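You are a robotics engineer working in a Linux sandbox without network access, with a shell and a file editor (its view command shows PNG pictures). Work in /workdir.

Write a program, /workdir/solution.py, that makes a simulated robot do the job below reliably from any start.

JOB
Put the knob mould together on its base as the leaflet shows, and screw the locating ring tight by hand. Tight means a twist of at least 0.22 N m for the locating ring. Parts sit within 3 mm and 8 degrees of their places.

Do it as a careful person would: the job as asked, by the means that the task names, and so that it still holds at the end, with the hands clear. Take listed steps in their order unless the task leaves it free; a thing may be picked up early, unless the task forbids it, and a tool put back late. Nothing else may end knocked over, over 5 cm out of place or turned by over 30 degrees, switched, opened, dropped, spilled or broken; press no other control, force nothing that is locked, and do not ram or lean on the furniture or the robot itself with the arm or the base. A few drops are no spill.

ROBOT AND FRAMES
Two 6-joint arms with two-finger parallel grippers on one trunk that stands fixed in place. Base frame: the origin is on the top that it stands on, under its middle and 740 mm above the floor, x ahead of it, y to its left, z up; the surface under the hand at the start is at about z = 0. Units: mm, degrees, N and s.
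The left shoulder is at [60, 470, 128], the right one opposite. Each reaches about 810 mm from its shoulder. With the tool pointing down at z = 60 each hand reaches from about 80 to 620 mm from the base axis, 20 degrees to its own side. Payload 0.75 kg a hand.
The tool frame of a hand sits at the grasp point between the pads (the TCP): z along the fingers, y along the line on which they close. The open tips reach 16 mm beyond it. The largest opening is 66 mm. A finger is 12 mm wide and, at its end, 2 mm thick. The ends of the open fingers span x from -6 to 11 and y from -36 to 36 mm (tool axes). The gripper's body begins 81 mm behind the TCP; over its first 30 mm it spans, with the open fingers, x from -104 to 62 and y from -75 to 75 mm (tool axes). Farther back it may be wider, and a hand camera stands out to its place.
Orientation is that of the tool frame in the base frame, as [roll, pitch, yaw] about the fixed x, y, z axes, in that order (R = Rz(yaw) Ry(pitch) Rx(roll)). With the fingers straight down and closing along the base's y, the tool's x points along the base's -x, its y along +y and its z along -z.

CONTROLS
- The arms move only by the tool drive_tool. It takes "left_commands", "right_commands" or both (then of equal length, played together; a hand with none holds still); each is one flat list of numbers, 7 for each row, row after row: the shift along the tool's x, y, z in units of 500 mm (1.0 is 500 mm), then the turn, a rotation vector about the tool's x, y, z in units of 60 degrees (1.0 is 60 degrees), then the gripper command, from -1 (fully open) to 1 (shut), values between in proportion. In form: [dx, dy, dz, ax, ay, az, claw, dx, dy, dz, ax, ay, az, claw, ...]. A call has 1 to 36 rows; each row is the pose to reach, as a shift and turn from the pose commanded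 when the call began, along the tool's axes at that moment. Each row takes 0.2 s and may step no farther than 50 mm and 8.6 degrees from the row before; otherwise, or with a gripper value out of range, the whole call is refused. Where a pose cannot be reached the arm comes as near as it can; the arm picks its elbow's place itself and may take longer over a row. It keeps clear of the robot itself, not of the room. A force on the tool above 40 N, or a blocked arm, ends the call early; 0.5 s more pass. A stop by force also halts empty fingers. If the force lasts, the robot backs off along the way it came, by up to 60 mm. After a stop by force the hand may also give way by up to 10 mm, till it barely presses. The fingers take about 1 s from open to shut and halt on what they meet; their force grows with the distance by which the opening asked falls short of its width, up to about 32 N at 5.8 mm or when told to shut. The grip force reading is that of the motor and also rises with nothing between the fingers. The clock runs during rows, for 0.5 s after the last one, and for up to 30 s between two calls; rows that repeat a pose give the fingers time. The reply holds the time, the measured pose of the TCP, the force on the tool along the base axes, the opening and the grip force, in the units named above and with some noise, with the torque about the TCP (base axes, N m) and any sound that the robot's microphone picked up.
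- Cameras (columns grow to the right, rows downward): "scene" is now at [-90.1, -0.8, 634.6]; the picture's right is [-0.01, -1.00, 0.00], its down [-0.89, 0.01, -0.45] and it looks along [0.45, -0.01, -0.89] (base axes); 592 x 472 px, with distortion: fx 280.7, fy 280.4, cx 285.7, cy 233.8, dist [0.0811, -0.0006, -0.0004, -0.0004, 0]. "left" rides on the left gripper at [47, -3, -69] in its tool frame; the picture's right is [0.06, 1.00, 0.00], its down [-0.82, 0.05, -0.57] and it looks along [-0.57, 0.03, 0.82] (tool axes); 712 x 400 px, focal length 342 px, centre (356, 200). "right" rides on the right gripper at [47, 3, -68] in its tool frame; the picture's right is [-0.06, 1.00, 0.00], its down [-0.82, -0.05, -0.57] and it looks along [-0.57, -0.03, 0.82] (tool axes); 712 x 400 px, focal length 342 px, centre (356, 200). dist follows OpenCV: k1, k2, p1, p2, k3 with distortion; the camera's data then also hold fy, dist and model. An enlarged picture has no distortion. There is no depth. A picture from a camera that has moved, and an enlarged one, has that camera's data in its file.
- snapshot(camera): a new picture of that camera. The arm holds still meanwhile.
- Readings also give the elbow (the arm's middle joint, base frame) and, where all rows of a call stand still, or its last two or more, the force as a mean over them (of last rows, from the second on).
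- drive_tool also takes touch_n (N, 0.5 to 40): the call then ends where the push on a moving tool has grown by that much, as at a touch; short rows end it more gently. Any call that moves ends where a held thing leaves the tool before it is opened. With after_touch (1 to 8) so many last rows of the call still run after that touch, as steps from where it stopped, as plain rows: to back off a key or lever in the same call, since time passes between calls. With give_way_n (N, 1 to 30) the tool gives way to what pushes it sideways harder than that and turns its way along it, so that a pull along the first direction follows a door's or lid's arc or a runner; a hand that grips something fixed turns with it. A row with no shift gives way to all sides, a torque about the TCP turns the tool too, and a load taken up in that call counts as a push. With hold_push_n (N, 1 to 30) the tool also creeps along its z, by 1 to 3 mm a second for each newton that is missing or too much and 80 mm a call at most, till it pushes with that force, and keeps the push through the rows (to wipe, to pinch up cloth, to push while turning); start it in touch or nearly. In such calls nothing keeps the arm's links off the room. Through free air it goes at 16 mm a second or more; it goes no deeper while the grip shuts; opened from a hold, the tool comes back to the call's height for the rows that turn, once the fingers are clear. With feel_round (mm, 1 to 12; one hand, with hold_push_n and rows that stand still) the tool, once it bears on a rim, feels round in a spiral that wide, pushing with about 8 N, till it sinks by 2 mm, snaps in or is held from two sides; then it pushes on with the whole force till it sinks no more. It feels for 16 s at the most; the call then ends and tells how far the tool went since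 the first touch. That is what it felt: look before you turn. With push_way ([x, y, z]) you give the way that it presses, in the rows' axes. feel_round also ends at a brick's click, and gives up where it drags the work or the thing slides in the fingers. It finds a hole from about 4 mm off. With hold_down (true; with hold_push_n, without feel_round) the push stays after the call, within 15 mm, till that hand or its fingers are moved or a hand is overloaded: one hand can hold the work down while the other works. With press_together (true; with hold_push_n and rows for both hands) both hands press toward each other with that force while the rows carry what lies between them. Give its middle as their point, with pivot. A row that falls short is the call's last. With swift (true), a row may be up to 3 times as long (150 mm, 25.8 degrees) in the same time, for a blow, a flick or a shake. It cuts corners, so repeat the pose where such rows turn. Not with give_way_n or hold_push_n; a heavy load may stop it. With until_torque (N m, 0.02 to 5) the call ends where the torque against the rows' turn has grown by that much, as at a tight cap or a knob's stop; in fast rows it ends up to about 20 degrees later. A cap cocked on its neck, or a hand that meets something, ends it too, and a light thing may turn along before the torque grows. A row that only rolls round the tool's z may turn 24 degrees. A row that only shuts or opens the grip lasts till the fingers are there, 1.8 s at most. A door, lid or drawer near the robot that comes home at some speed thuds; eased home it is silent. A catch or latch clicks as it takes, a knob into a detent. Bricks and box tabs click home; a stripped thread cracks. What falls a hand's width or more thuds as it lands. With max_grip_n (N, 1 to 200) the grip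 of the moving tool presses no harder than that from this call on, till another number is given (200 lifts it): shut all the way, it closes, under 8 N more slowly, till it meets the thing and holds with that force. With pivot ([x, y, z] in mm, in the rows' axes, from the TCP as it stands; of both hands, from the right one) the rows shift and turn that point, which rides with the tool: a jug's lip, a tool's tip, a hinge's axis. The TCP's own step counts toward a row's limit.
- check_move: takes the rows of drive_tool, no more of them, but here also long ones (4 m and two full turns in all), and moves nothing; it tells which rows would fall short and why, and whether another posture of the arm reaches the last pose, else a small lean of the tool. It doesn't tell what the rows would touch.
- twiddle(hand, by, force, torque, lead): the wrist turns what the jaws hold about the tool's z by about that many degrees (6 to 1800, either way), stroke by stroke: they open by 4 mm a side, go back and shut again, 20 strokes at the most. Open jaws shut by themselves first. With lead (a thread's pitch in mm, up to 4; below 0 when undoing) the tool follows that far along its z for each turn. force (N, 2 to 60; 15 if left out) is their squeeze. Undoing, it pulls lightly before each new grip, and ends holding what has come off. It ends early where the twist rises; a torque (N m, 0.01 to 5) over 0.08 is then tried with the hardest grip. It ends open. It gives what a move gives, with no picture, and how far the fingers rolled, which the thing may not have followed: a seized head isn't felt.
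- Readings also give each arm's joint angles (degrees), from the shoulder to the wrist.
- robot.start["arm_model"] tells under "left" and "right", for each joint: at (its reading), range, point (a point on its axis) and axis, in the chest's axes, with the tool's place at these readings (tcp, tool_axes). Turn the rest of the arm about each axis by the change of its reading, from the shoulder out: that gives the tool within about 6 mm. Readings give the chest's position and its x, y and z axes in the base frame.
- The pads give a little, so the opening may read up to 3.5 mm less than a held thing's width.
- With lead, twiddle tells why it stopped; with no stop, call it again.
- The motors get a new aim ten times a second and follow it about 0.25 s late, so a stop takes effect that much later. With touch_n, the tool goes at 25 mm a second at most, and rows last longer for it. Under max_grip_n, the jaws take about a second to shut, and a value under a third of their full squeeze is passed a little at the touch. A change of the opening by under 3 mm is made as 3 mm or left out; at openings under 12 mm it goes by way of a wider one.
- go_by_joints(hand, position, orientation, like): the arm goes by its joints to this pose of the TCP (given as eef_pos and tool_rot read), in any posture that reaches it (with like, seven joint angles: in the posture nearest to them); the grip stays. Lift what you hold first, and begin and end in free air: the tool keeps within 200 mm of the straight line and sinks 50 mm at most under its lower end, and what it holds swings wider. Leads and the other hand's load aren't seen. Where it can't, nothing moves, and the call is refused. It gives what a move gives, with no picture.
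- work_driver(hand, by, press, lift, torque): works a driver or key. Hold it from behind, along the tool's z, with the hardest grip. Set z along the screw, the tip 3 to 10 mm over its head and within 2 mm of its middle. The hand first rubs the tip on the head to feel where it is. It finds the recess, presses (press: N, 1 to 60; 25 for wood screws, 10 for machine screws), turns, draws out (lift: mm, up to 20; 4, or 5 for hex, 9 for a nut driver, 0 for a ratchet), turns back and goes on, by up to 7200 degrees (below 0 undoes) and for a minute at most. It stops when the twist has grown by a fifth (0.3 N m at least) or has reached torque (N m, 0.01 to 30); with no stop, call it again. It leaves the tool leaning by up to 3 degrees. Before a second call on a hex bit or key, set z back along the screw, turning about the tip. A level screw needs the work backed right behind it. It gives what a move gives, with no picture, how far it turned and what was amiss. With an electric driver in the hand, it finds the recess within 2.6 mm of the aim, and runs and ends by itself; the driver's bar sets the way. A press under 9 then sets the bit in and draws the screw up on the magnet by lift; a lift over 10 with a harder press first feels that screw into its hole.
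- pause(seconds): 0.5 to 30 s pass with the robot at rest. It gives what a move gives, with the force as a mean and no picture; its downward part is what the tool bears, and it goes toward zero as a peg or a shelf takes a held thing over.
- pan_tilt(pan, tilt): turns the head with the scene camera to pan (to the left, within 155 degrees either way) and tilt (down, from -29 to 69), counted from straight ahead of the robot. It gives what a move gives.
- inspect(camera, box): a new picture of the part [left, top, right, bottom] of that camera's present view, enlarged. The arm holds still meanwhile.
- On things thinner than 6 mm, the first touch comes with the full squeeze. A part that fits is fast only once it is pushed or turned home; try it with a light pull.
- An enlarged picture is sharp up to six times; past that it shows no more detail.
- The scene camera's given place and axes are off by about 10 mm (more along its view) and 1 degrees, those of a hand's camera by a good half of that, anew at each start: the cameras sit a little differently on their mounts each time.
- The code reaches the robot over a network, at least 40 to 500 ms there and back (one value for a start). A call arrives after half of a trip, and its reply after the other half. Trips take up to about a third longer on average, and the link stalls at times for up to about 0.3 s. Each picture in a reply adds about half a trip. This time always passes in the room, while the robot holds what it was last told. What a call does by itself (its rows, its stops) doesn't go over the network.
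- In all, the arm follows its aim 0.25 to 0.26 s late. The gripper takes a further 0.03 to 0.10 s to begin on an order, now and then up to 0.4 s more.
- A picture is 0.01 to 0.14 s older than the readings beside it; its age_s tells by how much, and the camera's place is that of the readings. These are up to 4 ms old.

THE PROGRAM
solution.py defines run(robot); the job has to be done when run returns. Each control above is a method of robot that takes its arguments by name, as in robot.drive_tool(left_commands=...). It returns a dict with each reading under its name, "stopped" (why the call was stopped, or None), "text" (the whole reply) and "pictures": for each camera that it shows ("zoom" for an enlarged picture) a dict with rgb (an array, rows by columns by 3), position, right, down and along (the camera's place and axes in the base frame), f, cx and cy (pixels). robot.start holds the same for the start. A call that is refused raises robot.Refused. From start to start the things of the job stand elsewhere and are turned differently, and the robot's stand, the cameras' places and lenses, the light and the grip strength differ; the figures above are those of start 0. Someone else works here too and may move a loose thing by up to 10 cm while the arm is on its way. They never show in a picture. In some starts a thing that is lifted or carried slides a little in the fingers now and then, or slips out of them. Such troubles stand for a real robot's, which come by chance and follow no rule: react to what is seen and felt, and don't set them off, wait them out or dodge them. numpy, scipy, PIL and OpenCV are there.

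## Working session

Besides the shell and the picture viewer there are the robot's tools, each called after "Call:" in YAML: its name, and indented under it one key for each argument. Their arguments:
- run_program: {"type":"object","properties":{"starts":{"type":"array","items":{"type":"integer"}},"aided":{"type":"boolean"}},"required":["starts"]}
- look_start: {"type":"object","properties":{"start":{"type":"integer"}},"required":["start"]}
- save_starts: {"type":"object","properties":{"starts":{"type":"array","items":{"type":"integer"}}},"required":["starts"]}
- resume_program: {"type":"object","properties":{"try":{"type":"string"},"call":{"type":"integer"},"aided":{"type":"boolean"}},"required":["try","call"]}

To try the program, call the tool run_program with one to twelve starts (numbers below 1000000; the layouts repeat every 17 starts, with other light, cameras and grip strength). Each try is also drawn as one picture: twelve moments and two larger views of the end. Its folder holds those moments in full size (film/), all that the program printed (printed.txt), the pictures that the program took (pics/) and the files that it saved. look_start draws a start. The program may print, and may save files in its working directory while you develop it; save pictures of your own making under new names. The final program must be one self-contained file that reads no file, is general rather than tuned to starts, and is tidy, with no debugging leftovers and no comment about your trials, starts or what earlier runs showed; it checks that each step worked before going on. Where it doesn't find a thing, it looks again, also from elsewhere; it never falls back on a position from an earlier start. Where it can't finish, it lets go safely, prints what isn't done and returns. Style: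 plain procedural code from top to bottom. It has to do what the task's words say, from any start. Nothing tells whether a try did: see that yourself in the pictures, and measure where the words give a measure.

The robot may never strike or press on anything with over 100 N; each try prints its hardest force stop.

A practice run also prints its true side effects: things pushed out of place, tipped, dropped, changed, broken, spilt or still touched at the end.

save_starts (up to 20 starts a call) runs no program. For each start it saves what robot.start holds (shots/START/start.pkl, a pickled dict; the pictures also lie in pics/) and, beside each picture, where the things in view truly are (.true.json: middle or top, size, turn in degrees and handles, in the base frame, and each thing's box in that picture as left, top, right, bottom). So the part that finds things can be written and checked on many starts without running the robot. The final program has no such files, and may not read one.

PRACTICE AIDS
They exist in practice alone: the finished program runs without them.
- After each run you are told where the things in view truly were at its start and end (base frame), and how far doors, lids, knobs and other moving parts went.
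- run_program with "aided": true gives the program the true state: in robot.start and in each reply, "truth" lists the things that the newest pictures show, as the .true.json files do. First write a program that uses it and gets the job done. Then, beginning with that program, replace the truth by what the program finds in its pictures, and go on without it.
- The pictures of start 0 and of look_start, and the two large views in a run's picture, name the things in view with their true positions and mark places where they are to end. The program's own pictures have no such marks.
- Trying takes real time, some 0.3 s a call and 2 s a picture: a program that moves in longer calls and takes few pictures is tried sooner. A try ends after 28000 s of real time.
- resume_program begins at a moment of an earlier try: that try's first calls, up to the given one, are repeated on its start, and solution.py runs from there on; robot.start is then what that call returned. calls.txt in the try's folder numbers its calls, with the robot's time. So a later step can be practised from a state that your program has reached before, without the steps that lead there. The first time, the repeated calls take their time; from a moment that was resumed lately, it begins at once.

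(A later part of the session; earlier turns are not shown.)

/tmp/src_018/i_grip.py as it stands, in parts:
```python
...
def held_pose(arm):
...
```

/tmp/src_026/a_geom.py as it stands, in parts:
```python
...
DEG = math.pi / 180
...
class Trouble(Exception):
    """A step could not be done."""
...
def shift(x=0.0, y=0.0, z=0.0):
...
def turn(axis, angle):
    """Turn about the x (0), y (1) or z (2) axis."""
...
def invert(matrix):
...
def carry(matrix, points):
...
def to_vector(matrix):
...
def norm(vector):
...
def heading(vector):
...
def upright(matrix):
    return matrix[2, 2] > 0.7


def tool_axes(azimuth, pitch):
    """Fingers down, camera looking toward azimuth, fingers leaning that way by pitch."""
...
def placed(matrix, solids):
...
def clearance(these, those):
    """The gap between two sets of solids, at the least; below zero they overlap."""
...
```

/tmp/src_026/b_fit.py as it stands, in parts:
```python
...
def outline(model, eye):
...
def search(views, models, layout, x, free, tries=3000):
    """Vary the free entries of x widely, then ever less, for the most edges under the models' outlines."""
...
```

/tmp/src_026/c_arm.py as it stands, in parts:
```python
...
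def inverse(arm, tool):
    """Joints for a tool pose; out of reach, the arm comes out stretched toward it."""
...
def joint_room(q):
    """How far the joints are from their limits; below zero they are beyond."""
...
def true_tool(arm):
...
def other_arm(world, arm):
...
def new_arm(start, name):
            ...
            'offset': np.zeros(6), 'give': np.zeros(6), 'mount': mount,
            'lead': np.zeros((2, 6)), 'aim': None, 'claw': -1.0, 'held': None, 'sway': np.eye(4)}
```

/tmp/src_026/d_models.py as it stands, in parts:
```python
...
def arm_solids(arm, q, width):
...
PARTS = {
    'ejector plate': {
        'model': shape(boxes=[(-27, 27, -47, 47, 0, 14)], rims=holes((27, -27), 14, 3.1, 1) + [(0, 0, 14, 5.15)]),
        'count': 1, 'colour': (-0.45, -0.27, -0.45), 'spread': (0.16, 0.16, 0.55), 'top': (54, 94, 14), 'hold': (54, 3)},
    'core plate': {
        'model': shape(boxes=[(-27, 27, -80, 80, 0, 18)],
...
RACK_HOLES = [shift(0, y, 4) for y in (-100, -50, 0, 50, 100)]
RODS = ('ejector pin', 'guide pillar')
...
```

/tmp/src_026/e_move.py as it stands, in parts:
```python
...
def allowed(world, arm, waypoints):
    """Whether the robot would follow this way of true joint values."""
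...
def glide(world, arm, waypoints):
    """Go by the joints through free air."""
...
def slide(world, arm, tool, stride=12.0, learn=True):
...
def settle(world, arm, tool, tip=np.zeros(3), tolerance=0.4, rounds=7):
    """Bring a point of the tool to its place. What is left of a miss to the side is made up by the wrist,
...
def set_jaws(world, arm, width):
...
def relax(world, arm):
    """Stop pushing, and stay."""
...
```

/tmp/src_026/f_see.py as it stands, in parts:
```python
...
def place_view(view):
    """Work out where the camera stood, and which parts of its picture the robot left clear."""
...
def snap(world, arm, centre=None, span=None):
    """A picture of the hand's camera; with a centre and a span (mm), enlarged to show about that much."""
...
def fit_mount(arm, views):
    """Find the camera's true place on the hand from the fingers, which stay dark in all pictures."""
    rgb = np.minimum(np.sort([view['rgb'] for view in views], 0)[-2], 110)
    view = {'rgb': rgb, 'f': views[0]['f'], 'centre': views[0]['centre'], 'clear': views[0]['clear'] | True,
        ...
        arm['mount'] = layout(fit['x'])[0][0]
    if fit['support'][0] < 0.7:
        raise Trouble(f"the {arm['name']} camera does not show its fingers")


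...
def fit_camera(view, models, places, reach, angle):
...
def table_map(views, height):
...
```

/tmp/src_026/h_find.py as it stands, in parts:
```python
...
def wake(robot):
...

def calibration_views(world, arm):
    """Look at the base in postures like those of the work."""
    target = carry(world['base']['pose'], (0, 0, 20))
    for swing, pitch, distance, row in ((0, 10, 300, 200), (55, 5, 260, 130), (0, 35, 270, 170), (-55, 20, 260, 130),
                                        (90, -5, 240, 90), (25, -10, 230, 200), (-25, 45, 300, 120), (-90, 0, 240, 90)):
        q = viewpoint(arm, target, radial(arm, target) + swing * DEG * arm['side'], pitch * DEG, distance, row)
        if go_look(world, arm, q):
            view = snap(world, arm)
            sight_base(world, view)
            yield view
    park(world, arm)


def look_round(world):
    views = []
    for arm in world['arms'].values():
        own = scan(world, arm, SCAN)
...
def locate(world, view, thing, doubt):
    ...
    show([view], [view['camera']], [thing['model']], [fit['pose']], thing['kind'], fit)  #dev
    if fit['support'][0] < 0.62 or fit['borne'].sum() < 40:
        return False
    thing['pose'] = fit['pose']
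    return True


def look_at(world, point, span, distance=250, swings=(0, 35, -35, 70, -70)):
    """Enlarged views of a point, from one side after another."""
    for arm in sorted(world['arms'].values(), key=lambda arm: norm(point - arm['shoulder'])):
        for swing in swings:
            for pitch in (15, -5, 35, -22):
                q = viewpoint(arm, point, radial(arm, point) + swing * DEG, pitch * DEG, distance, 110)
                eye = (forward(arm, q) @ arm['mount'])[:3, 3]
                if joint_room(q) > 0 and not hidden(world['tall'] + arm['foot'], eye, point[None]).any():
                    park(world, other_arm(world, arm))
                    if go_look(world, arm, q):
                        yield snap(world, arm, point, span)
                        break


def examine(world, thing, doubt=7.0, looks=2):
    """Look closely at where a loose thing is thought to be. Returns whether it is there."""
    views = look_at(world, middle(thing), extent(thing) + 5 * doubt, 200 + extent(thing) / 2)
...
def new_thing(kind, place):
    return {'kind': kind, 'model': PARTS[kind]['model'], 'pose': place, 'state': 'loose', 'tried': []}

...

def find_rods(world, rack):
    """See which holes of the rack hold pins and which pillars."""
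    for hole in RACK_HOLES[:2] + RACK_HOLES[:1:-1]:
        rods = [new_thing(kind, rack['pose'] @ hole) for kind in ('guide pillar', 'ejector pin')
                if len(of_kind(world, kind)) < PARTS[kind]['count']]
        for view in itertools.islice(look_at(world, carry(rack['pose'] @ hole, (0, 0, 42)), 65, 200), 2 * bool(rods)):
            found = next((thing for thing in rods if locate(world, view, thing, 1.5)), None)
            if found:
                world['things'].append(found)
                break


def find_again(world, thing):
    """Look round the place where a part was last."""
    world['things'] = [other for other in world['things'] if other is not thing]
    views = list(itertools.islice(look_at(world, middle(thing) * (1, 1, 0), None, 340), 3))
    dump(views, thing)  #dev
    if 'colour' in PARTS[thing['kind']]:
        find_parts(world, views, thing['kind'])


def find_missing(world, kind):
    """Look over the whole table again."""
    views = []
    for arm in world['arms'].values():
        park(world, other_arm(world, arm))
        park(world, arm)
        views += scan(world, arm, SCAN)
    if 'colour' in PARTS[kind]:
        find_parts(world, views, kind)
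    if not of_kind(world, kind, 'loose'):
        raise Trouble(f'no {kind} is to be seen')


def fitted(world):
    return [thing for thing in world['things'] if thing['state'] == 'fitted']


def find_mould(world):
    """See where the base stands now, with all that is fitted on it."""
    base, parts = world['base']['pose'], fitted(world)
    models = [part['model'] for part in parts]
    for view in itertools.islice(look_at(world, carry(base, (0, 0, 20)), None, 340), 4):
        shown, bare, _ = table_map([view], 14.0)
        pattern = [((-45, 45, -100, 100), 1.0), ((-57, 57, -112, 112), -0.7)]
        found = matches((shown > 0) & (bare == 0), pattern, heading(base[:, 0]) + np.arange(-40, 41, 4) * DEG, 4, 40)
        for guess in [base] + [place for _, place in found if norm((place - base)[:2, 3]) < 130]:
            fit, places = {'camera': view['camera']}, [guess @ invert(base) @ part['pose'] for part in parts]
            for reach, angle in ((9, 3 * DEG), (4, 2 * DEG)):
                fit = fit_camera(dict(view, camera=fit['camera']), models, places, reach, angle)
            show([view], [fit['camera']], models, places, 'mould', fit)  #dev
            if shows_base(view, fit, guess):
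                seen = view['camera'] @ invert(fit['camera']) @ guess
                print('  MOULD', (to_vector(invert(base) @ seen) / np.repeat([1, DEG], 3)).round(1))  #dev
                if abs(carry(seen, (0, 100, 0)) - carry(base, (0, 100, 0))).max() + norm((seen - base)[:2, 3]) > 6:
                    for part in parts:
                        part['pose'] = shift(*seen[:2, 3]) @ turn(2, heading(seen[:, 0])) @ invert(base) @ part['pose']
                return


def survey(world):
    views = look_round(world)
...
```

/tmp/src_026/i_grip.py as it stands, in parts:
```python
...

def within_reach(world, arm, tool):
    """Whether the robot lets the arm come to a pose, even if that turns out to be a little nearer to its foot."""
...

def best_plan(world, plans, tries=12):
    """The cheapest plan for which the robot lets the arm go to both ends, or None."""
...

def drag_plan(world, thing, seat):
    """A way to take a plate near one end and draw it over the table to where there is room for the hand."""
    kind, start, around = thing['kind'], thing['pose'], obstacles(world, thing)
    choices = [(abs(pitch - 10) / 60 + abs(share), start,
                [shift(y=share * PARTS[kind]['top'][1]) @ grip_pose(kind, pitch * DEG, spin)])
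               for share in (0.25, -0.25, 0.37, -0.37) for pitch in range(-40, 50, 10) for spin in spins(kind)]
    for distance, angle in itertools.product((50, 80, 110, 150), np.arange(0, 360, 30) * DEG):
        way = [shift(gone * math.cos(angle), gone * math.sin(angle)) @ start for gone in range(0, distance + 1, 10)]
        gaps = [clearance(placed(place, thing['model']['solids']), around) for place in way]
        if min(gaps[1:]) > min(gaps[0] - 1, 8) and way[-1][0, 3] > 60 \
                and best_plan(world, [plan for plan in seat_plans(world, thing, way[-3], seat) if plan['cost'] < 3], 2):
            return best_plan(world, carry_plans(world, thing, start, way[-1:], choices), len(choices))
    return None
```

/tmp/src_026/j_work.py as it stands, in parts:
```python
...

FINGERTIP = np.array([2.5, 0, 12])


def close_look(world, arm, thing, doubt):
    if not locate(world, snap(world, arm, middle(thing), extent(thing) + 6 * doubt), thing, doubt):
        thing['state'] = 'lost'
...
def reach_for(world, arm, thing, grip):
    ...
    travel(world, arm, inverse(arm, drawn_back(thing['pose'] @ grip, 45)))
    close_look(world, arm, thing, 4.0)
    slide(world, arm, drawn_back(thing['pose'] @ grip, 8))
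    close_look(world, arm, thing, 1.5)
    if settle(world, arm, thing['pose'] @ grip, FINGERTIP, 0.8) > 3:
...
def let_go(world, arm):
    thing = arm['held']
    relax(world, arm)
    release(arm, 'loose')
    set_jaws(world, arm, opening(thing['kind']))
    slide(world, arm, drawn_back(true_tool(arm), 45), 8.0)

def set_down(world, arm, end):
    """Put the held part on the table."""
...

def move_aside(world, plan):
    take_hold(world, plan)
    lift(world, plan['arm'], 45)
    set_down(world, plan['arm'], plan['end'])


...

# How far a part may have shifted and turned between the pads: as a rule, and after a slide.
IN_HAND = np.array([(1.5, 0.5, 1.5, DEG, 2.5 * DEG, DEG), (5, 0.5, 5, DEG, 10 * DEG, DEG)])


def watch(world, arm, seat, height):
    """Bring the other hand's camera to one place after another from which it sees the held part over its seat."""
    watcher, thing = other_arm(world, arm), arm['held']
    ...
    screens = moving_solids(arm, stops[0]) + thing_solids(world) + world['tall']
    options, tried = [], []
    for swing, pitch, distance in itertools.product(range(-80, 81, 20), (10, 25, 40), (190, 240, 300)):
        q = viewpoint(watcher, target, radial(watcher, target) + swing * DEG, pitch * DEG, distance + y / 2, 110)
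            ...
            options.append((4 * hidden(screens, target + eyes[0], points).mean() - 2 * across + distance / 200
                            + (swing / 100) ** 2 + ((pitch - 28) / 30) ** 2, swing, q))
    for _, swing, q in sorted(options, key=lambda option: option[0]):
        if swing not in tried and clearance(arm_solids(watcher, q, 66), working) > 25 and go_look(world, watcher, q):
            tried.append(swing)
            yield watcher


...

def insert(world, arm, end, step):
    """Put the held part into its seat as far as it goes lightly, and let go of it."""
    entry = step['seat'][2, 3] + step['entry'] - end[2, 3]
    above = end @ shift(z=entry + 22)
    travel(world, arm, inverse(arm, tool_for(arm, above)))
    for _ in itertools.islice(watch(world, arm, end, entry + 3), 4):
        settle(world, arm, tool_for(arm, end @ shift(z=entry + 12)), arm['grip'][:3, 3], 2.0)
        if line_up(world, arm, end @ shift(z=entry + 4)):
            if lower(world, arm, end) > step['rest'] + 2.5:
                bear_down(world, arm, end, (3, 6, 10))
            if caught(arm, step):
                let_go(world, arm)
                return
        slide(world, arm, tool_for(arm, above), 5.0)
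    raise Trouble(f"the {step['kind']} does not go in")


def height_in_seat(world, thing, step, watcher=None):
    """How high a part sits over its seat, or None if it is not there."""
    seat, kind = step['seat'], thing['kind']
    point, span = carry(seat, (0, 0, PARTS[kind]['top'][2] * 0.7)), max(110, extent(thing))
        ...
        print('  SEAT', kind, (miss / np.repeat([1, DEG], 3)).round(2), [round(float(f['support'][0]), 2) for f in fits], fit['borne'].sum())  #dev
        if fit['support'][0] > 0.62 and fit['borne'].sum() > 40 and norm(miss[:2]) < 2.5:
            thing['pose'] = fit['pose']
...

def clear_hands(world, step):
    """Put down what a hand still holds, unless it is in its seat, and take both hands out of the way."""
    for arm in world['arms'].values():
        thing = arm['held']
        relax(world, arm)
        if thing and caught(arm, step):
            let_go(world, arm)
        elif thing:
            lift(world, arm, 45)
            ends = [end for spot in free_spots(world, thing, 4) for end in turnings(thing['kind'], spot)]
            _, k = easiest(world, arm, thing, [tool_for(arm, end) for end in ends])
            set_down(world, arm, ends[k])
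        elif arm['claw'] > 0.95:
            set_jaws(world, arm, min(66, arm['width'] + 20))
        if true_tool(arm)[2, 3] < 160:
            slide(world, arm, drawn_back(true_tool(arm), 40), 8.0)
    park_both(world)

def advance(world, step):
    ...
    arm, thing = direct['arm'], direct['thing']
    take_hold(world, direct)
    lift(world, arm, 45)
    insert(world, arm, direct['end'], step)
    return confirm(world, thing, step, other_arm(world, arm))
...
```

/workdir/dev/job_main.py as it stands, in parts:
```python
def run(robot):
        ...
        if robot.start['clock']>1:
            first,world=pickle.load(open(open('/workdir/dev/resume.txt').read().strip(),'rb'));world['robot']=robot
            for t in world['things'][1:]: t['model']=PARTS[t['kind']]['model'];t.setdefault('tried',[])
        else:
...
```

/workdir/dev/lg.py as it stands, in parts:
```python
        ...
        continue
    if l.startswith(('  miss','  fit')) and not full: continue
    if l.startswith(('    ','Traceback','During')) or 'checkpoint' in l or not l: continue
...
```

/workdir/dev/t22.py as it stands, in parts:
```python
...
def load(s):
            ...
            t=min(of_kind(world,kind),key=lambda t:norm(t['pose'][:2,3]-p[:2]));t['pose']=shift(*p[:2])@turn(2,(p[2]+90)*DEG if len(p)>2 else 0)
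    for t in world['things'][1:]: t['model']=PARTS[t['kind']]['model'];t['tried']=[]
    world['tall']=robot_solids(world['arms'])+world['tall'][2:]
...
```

```bash
cd /workdir; cat > /tmp/ed.py <<'E'
import re
def sub(f,a,b,n=1):
    p='/workdir/src/'+f;s=open(p).read()
    assert s.count(a)>=1,(f,a[:60]);assert n!=1 or s.count(a)==1,(f,'many',a[:60])
    open(p,'w').write(s.replace(a,b))
def func(f,name,new):
    p='/workdir/src/'+f;s=open(p).read()
    m=re.search(r'^def '+name+r'\(.*?(?=^\n\n\S|\Z)',s,re.S|re.M);assert m,name
    open(p,'w').write(s[:m.start()]+new.strip('\n')+'\n'+s[m.end():])
E
cp /tmp/ed.py dev/ed.py; cat > /tmp/e1.py <<'E'
import sys;sys.path.insert(0,'/workdir/dev')
from ed import *
# ---- finding
func('h_find.py','calibration_views','''
def calibration_views(world, arm):
    """Look at the base in postures like those of the work, or from farther off if it is out of reach."""
    target = carry(world['base']['pose'], (0, 0, 20))
    for swing, pitch, distance, row in ((0, 10, 300, 200), (55, 5, 260, 130), (0, 35, 270, 170), (-55, 20, 260, 130),
                                        (90, -5, 240, 90), (25, -10, 230, 200), (-25, 45, 300, 120), (-90, 0, 240, 90)):
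        azimuth = radial(arm, target) + swing * DEG * arm['side']
        options = [viewpoint(arm, target, azimuth, pitch * DEG, distance, row)] + [
            viewpoint(arm, target, (azimuth + radial(arm, target)) / 2, (pitch / 2 + lean) * DEG, distance + 2 * lean, row + 60)
            for lean in (25, 40)]
        if any(go_look(world, arm, q) for q in options):
            view = snap(world, arm)
            sight_base(world, view)
            yield view
    park(world, arm)
''')
func('h_find.py','aligned','''
def borne_out(fit, kind):
    """Whether a picture shows enough of the edges of a part. The coils of a spring break up its outline."""
    return fit['support'][0] > (0.5 if kind == 'spring' else 0.6) and fit['borne'][:, 0].sum() > 30


def share(fit):
    return fit['borne'].sum() / max(fit['sought'].sum(), 100)


def aligned(view, fixed, thing):
    """A view with its camera corrected on things that are fixed, which that thing may partly hide."""
    rest = dict(view, camera=view['arm']['sway'] @ view['camera'],
                blockers=view['blockers'] + placed(thing['pose'], thing['model']['solids']))
    models, places = [other['model'] for other in fixed], [other['pose'] for other in fixed]
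    fit = fit_camera(rest, models, places, 2.5, 0.6 * DEG)
    if share(fit) < 0.55:
        wider = fit_camera(rest, models, places, 7, 1.2 * DEG)
        fit = wider if share(wider) > share(fit) + 0.1 else fit
    return dict(view, camera=fit['camera'])
''')
sub('h_find.py',"""    if fit['borne'][:, 0].sum() < 0.6 * max(fit['sought'][:, 0].sum(), 50) \\
            or fit['borne'][1].sum() < 0.5 * max(fit['sought'][1].sum(), 100):""",
"""    if not borne_out(fit, thing['kind']) or fit['borne'][1].sum() < 0.5 * max(fit['sought'][1].sum(), 100):""")
sub('h_find.py',"""    if fit['support'][0] < 0.62 or fit['borne'].sum() < 40:
        return False
    thing['pose'] = fit['pose']
    return True""","""    if borne_out(fit, thing['kind']):
        thing['pose'] = fit['pose']
    return borne_out(fit, thing['kind'])""")
sub('h_find.py',"'pose': place, 'state': 'loose'","'pose': place, 'home': place, 'state': 'loose'")
func('h_find.py','find_rods','''
def find_rods(world, rack):
    """See which holes of the rack hold pins and which pillars."""
    for hole in RACK_HOLES[:2] + RACK_HOLES[:1:-1]:
        place = rack['pose'] @ hole
        rods = [new_thing(kind, place) for kind in ('guide pillar', 'ejector pin') if len(of_kind(world, kind)) < PARTS[kind]['count']]
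        if rods and all(norm((thing['pose'] - place)[:3, 3]) > 20 for thing in world['things'] if thing['kind'] in RODS):
            for view in itertools.islice(look_at(world, carry(place, (0, 0, 42)), 75, 200), 2):
                found = next((thing for doubt in (2, 6) for thing in rods if locate(world, view, thing, doubt)), None)
                if found:
                    world['things'].append(found)
                    break


def forget(world, things):
    world['things'] = [other for other in world['things'] if not any(other is thing for thing in things)]
''')
func('h_find.py','find_again','''
def find_again(world, thing):
    """Look round the place where a part was last."""
    forget(world, [thing])
    for rack in of_kind(world, 'rack') * (thing['kind'] in RODS):
        find_rods(world, rack)
    if len(of_kind(world, thing['kind'])) < PARTS[thing['kind']]['count']:
        views = list(itertools.islice(look_at(world, middle(thing) * (1, 1, 0), None, 340), 3))
        dump(views, thing)  #dev
        if 'colour' in PARTS[thing['kind']]:
            find_parts(world, views, thing['kind'])
''')
func('h_find.py','find_missing','''
def find_missing(world, kind):
    """Look over the whole table again."""
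    views = []
    for arm in world['arms'].values():
        park_both(world)
        views += scan(world, arm, SCAN)
    if kind in RODS:
        forget(world, of_kind(world, 'rack') + [rod for rods in RODS for rod in of_kind(world, rods, 'loose') if upright(rod['pose'])])
        find_parts(world, views, 'rack')
        for rack in of_kind(world, 'rack'):
            find_rods(world, rack)
    if 'colour' in PARTS[kind]:
        find_parts(world, views, kind)
    if not of_kind(world, kind, 'loose'):
        raise Trouble(f'no {kind} is to be seen')
''')
func('h_find.py','find_mould','''
def find_mould(world):
    """See where the base stands now, with all that is fitted on it."""
    base, parts = world['base']['pose'], fitted(world)
    models = [part['model'] for part in parts]
    for view in itertools.islice(look_at(world, carry(base, (0, 0, 20)), None, 340), 4):
        shown, bare, _ = table_map([view], 14.0)
        pattern = [((-45, 45, -100, 100), 1.0), ((-57, 57, -112, 112), -0.7)]
        found = matches((shown > 0) & (bare == 0), pattern, heading(base[:, 0]) + np.arange(-40, 41, 4) * DEG, 4, 40)
        fits = []
        for guess in [base] + [place for _, place in found if norm((place - base)[:2, 3]) < 130]:
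            fit, places = {'camera': view['camera']}, [guess @ invert(base) @ part['pose'] for part in parts]
            for reach, angle in ((9, 3 * DEG), (4, 2 * DEG)):
                fit = fit_camera(dict(view, camera=fit['camera']), models, places, reach, angle)
            fits.append((share(fit), view['camera'] @ invert(fit['camera']) @ guess))
        support, seen = max(fits, key=lambda fit: fit[0])
        print('  MOULD', (to_vector(invert(base) @ seen) / np.repeat([1, DEG], 3)).round(1), [round(fit[0], 2) for fit in fits])  #dev
        if support > 0.52:
            if abs(carry(seen, (0, 100, 0)) - carry(base, (0, 100, 0))).max() + norm((seen - base)[:2, 3]) > 6:
                for part in parts:
                    part['pose'] = shift(*seen[:2, 3]) @ turn(2, heading(seen[:, 0])) @ invert(base) @ part['pose']
            return
''')
# ---- planning
func('i_grip.py','within_reach','''
def within_reach(world, arm, tool, margin):
    """Whether the robot lets the arm come to a pose, even if that turns out to be so much nearer to its foot."""
    inward = radial(arm, tool[:3, 3]) + math.pi
    tool = shift(margin * math.cos(inward), margin * math.sin(inward)) @ tool
    stops = [inverse(arm, stop) for stop in (drawn_back(tool, 45), tool)]
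    return allowed(world, arm, [raised(arm, stops[0], 200)] + stops)
''')
func('i_grip.py','best_plan','''
def best_plan(world, plans, tries=12, margin=12):
    """The cheapest plan for which the robot lets the arm go to both ends, or None."""
    for plan in sorted(plans, key=lambda plan: plan['cost'])[:tries]:
        if all(within_reach(world, plan['arm'], plan[stop] @ plan['grip'], margin) for stop in ('start', 'end')):
            return plan
    return None
''')
func('i_grip.py','drag_plan','''
def drag_plan(world, thing, seat):
    """A way to take a plate near one end and draw it over the table to where there is room for the hand."""
    kind, start, around = thing['kind'], thing['pose'], obstacles(world, thing)
    choices = [(abs(pitch - 10) / 60 + abs(along) + abs(lean) / 20, start,
                [shift(0, along * PARTS[kind]['top'][1], abs(lean) / 3) @ turn(1, lean * DEG) @ grip_pose(kind, pitch * DEG, spin)])
               for along in (0.25, -0.25, 0.37, -0.37) for lean in (0, 7, -7) for pitch in range(-35, 50, 15) for spin in spins(kind)]
    for distance, angle in itertools.product((50, 80, 110, 150), np.arange(0, 360, 30) * DEG):
        way = [shift(gone * math.cos(angle), gone * math.sin(angle)) @ start for gone in range(0, distance + 1, 10)]
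        gaps = [clearance(placed(place, thing['model']['solids']), around) for place in way]
        if min(gaps[1:]) > min(gaps[0] - 1, 8) and way[-1][0, 3] > 60 \\
                and best_plan(world, [plan for plan in seat_plans(world, thing, way[-3], seat) if plan['cost'] < 3], 2):
            plans = carry_plans(world, thing, start, way[-1:], choices)
            return best_plan(world, plans, len(plans)) or best_plan(world, plans, len(plans), 1)
    return None
''')
# ---- work
func('j_work.py','close_look','''
def close_look(world, arm, thing, doubts):
    if not any(locate(world, snap(world, arm, middle(thing), extent(thing) + 6 * doubt), thing, doubt) for doubt in doubts):
        thing['state'] = 'lost'
        raise Trouble(f"the {thing['kind']} is not where it was")
''')
sub('j_work.py',"close_look(world, arm, thing, 4.0)","close_look(world, arm, thing, (4, 9))")
sub('j_work.py',"close_look(world, arm, thing, 1.5)","close_look(world, arm, thing, (1.5, 3))")
sub('j_work.py',"""FINGERTIP = np.array([2.5, 0, 12])
""","""FINGERTIP = np.array([2.5, 0, 12])

# How far a part may have shifted and turned between the pads: as a rule, and after a slide.
IN_HAND = np.array([(1.5, 0.5, 1.5, DEG, 2.5 * DEG, DEG), (5, 0.5, 5, DEG, 10 * DEG, DEG)])
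""")
sub('j_work.py',"""# How far a part may have shifted and turned between the pads: as a rule, and after a slide.
IN_HAND = np.array([(1.5, 0.5, 1.5, DEG, 2.5 * DEG, DEG), (5, 0.5, 5, DEG, 10 * DEG, DEG)])


def watch""","def watch")
func('j_work.py','set_down','''
def overlap(arm):
    """How far the held part reaches up past the fingertips."""
    corners = np.array(placed(held_pose(arm), arm['held']['model']['solids']))[:, 1, :, 2]
    return corners.max() - carry(arm['sway'] @ true_tool(arm), (4.5, 0, 16))[2]


def see_grip(world, arm):
    """See with the hand's own camera whether the part has slid between the pads, and take note of it."""
    thing, tool, view = arm['held'], true_tool(arm), snap(world, arm)
    view['blockers'] += thing_solids(world)
    guesses = [(0, IN_HAND[0])] + [(sunk, IN_HAND[1]) for sunk in np.arange(0, max(overlap(arm), 1), 9)]
    fits = [fit_alone(view, dict(thing, pose=shift(z=-sunk) @ tool @ arm['grip']), tool @ shift(*FINGERTIP), spread)
            for sunk, spread in guesses]
    fit = max(fits, key=lambda fit: fit['support'][0] + 0.1 * (fit is fits[0]))
    show([view], [view['camera']], [thing['model']], [fit['pose']], thing['kind'], fit)  #dev
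    print('  grip', [round(float(f['support'][0]), 2) for f in fits], (to_vector(invert(tool @ arm['grip']) @ fit['pose']) / np.repeat([1, DEG], 3)).round(1))  #dev
    if borne_out(fit, thing['kind']):
        arm['grip'] = invert(tool) @ fit['pose']


def pick_up(world, plan):
    """Take a part and lift it clear. One that has nearly slid out of the fingers goes straight back."""
    arm, thing = plan['arm'], plan['thing']
    take_hold(world, plan)
    thing['home'], before = thing['pose'], overlap(arm)
    lift(world, arm, 45)
    see_grip(world, arm)
    sunk = before - overlap(arm)
    if sunk > max(0.7 * before, 6):
        lower(world, arm, thing['home'])
        let_go(world, arm)
        raise Trouble(f"the {thing['kind']} has slid in the fingers")
    if sunk > 4:
        lift(world, arm, sunk)


def set_down(world, arm, end):
    """Put the held part on the table or into the rack."""
    thing = arm['held']
    rim = 20 * (thing['kind'] in RODS and upright(end))
    travel(world, arm, inverse(arm, tool_for(arm, shift(z=rim + 30) @ end)))
    see_grip(world, arm)
    settle(world, arm, tool_for(arm, shift(z=rim + 6) @ end), arm['grip'][:3, 3], 0.5 if rim else 2.0)
    if lower(world, arm, end) > 4:
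        bear_down(world, arm, end, (3, 6))
    let_go(world, arm)
    thing['pose'] = shift(*(thing['pose'] - end)[:2, 3]) @ end


def put_back(world, arm):
    """Put the held part where it was taken from, or else on a bare place."""
    thing = arm['held']
    kind, home = thing['kind'], thing['home']
    spots = [home] * upright(home) + free_spots(world, thing, 4) * (kind not in RODS)
    for ends in [[home]] + [turnings(kind, spot) for spot in spots]:
        cost, k = easiest(world, arm, thing, [tool_for(arm, end) for end in ends])
        if cost < 8 and within_reach(world, arm, tool_for(arm, ends[k]), 2):
            set_down(world, arm, ends[k])
            return
    raise Trouble(f'there is no place to put the {kind} down')
''')
sub('a_geom.py',"return matrix[2, 2] > 0.7","return bool(matrix[2, 2] > 0.7)")
func('j_work.py','move_aside','''
def move_aside(world, plan):
    pick_up(world, plan)
    set_down(world, plan['arm'], plan['end'])
''')
sub('j_work.py','''def watch(world, arm, seat, height):
    """Bring the other hand's camera to one place after another from which it sees the held part over its seat."""''',
'''def watch(world, arm, seat, height, tried):
    """Bring the other hand's camera to where it sees the held part over its seat, by choice from a side not yet tried."""''')
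sub('j_work.py',"    options, tried = [], []\n","    options = []\n")
sub('j_work.py',"+ (swing / 100) ** 2 + ((pitch - 28) / 30) ** 2, swing, q))","+ (swing / 100) ** 2 + ((pitch - 28) / 30) ** 2 + tried.count(swing), swing, q))")
sub('j_work.py',"""        if swing not in tried and clearance(arm_solids(watcher, q, 66), working) > 25 and go_look(world, watcher, q):
            tried.append(swing)
            yield watcher
""","""        if clearance(arm_solids(watcher, q, 66), working) > 25 and go_look(world, watcher, q):
            tried.append(swing)
            return
    raise Trouble(f"the other hand finds no place to watch the {thing['kind']} from")
""")
sub('j_work.py',"""            return True
        settle(world, arm, tool_for(arm, place), arm['grip'][:3, 3])
    return False
""","""            return True
        if norm(miss[3:5]) > 6 * DEG:  # righting it would swing the hand toward the other one
            return False
        settle(world, arm, tool_for(arm, place), arm['grip'][:3, 3])
    return False


def duck_in(world, arm, level):
    \"\"\"Bring a plate between the two blocks one end first. That end bears on its block while the other follows.\"\"\"
    side = np.sign((invert(level) @ true_tool(other_arm(world, arm)))[1, 3])
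    tools = [tool_for(arm, level @ shift(0, side * y, z) @ turn(0, side * tilt * DEG))
             for y, z, tilt in ((2, 7, 6), (2, 1, 6), (-2, 1, 6), (-2, -6, 0), (0, -7, 0))]
    for tool in tools[:2]:
        settle(world, arm, tool, arm['grip'][:3, 3], 0.8)
    for tool in tools[2:]:
        slide(world, arm, tool, 2.0, learn=False)
        print('  duck', (to_vector(invert(level) @ held_pose(arm)) / np.repeat([1, DEG], 3)).round(1), round(arm['force']))  #dev
    return line_up(world, arm, level @ shift(z=-7))
""")
func('j_work.py','insert','''
def insert(world, arm, end, step):
    """Put the held part into its seat as far as it goes lightly, and let go of it."""
    entry, tried = step['seat'][2, 3] + step['entry'] - end[2, 3], []
    for _ in range(4):
        travel(world, arm, inverse(arm, tool_for(arm, end @ shift(z=entry + 22))))
        watch(world, arm, end, entry + 3, tried)
        settle(world, arm, tool_for(arm, end @ shift(z=entry + 12)), arm['grip'][:3, 3], 2.0)
        if line_up(world, arm, end @ shift(z=entry + 4)) \\
                and (step['kind'] != 'ejector plate' or duck_in(world, arm, end @ shift(z=entry))):
            if lower(world, arm, end) > step['rest'] + 2.5:
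                bear_down(world, arm, end, (3, 6, 10))
            if caught(arm, step):
                let_go(world, arm)
                return
        lift(world, arm, max(10, entry + 30 - height_over(arm, end)))
        park(world, other_arm(world, arm))
        see_grip(world, arm)
    raise Trouble(f"the {step['kind']} does not go in")
''')
sub('j_work.py',"if fit['support'][0] > 0.62 and fit['borne'].sum() > 40 and norm(miss[:2]) < 2.5:","if borne_out(fit, kind) and norm(miss[:2]) < 2.5:")
sub('j_work.py',"""41))
    relax(world, arm)
""","""41))
        relax(world, arm)
""")
func('j_work.py','clear_hands','''
def clear_hands(world, step):
    """Put back what a hand still holds, unless it is in its seat, and take both hands out of the way."""
    for arm in sorted(world['arms'].values(), key=lambda arm: (arm['held'] is not None, -true_tool(arm)[2, 3])):
        relax(world, arm)
        if arm['held'] and caught(arm, step):
            let_go(world, arm)
        elif arm['held']:
            lift(world, arm, 45)
            see_grip(world, arm)
            put_back(world, arm)
        elif arm['claw'] > 0.95:
            set_jaws(world, arm, min(66, arm['width'] + 20))
        if true_tool(arm)[2, 3] < 160:
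            slide(world, arm, drawn_back(true_tool(arm), 40), 8.0)
        park(world, arm)
''')
sub('j_work.py',"""    take_hold(world, direct)
    lift(world, arm, 45)
""","""    pick_up(world, direct)
""")
open('/workdir/src/j_work.py','a').write('''

def give_up(world):
    """Lower what is still held until it is borne, let go, and take the hands away."""
    for arm in world['arms'].values():
        with contextlib.suppress(Trouble, world['robot'].Refused):
            if arm['held']:
                lower(world, arm, shift(z=-held_pose(arm)[2, 3]) @ held_pose(arm))
        with contextlib.suppress(Trouble, world['robot'].Refused):
            if arm['held']:
                let_go(world, arm)
            park(world, arm)


def run(robot):
    world, to_do = None, [f'fit the {row[0]}' for row in STEPS] + ['screw the locating ring tight']
    try:
        world = wake(robot)
        survey(world)
        for row, work in [(row, advance) for row in STEPS] + [(STEPS[-1], screw_tight)]:
            do_step(world, row, work)
            to_do.pop(0)
        print('The mould is put together and its locating ring is tight.')
    except (Trouble, robot.Refused) as trouble:
        print(f"Giving up: {trouble}. Not done: {', '.join(to_do)}.")
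    if world:
        give_up(world)
''')
E
python /tmp/e1.py && sed -i "s/t.setdefault('tried',\[\])/t.setdefault('tried',[]);t.setdefault('home',t['pose'])/" dev/job_main.py && sed -i "s/if l.startswith(('  miss','  fit')) and not full/if l.startswith(('  miss','  fit','  duck')) and not full/" dev/lg.py && python dev/build.py dev/job_main.py; cd dev; sed -i "s/t\['tried'\]=\[\]/t['tried']=[];t['home']=t['pose']/" t22.py; python t22.py 0 3 6
```

```text
2062 lines
0: spring r30:2.2 core plate NONE [relay NONE None] [drag l21:1.5 [ -0. -50.]]  8
3: ejector plate NONE [relay NONE None] [drag l21:1.6 [50.  0.]]  8
6: core insert l30:2.7  5
```

```bash
cd /workdir; cat > /tmp/e2.py <<'E'
import sys;sys.path.insert(0,'/workdir/dev')
from ed import *
func('h_find.py','scan','''
def scan(world, arm):
    """Pictures of the arm's side of the table, taken from other places each time."""
    views, (ahead, aside, swing) = [], ((0, 0, 0), (35, 45, 20), (-25, 60, -25))[arm['scans'] % 3]
    arm['scans'] += 1
    for x, y, azimuth, pitch in SCAN:
        axes = tool_axes((azimuth + swing) * arm['side'] * DEG, pitch * DEG)
        q = inverse(arm, shift(x + ahead, (y + aside) * arm['side'], 380) @ axes @ shift(-47, 0, 69))
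        if joint_room(q) > 0:
            glide(world, arm, [q])
            views.append(snap(world, arm))
    glide(world, arm, [arm['home']])
    return views
''')
sub('c_arm.py',"'held': None, 'sway': np.eye(4)}","'held': None, 'sway': np.eye(4), 'scans': 0}")
sub('h_find.py',"""    views = []
    for arm in world['arms'].values():
        own = scan(world, arm, SCAN)
        fit_mount(arm, own)
        views += [place_view(view) for view in own]
    if not find_base(world, views):
        raise Trouble('the base is not to be seen')
""","""    views = []
    for _ in range(3):
        for arm in world['arms'].values():
            views += scan(world, arm)
        sighted = [fit_mount(arm, [view for view in views if view['arm'] is arm]) for arm in world['arms'].values()]
        if all(sighted) and find_base(world, [place_view(view) for view in views]):
            break
    else:
        raise Trouble('the base is not to be seen')
""")
sub('h_find.py',"views += scan(world, arm, SCAN)","views += scan(world, arm)")
sub('f_see.py',"""    if fit['support'][0] < 0.7:
        raise Trouble(f"the {arm['name']} camera does not show its fingers")
""","""    return fit['support'][0] > 0.7
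""")
sub('f_see.py','which stay dark in all pictures."""','which stay dark in all pictures.\n    Returns whether they were made out."""')
sub('j_work.py',"""            slide(world, arm, drawn_back(true_tool(arm), 40), 8.0)
        park(world, arm)
""","""            slide(world, arm, drawn_back(true_tool(arm), 40), 8.0)
        with contextlib.suppress(Trouble):  # the other hand may still be in its way
            park(world, arm)
    park_both(world)
""")
sub('j_work.py',"give_up(world)","stand_back(world)",2)
E
python /tmp/e2.py; sed -i "s/            for t in world\['things'\]\[1:\]/            for a in world['arms'].values(): a.setdefault('scans',1)\n&/" dev/job_main.py; python dev/build.py dev/job_main.py; cd dev; cat > t26.py <<'E'
from lib import *
# which scan variants are reachable, and how near to mast
world,_=scanworld(0);world['tall']=robot_solids(world['arms'])
for arm in world['arms'].values():
  for ahead,aside,swing in ((0, 0, 0), (35, 45, 20), (-25, 60, -25)):
    out=[]
    for x,y,az,p in SCAN:
        q=inverse(arm, shift(x + ahead, (y + aside) * arm['side'], 380) @ tool_axes((az + swing) * arm['side'] * DEG, p * DEG) @ shift(-47, 0, 69))
        out.append(round(clearance(arm_solids(arm,q,66),world['tall'])) if joint_room(q)>0 else None)
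    print(out)
E
python t26.py
```

```text
2070 linesTraceback (most recent call last):
  File "/workdir/dev/t26.py", line 3, in <module>
    world,_=scanworld(0);world['tall']=robot_solids(world['arms'])
            ~~~~~~~~~^^^
  File "/workdir/dev/lib.py", line 12, in scanworld
    take_readings(world,d['reply']);views.append(as_view(world,world['arms'][d['side']],d['pic']))
                                                 ~~~~~~~^^^^^^^^^^^^^^^^^^^^^^^^^^^^^^^^^^^^^^^^^
  File "/workdir/src/f_see.py", line 9, in as_view
    'blockers': arm_solids(other, other['q'], other['width']) + world['tall']}
                                                                ~~~~~^^^^^^^^
KeyError: 'tall'
```

```bash
cd /workdir/dev; sed -i "s/^world,_=scanworld(0);/_,world=pickle.load(open(glob.glob('..\/runs\/026_start40\/w_00_step*')[0],'rb'));/" t26.py; python t26.py
```

```text
[254, 247, 235, 264, 162, 128, 95, 278, 299, 338]
[289, 305, 257, 299, 189, 187, 146, 326, 316, 331]
[242, 221, 200, 247, 137, 142, 100, 235, 348, 331]
[254, 247, 235, 264, 162, 128, 95, 278, 299, 339]
[289, 305, 257, 299, 189, 187, 146, 326, 316, 331]
[242, 221, 200, 247, 137, 142, 100, 235, 348, 331]
```

```bash
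free -m | head -2; cd /workdir; rm -rf runs/00[2-9]_* runs/027_* runs/028_* runs/029_*
```

```text
               total        used        free      shared  buff/cache   available
Mem:            3984         387        3516          13         322        3597
```

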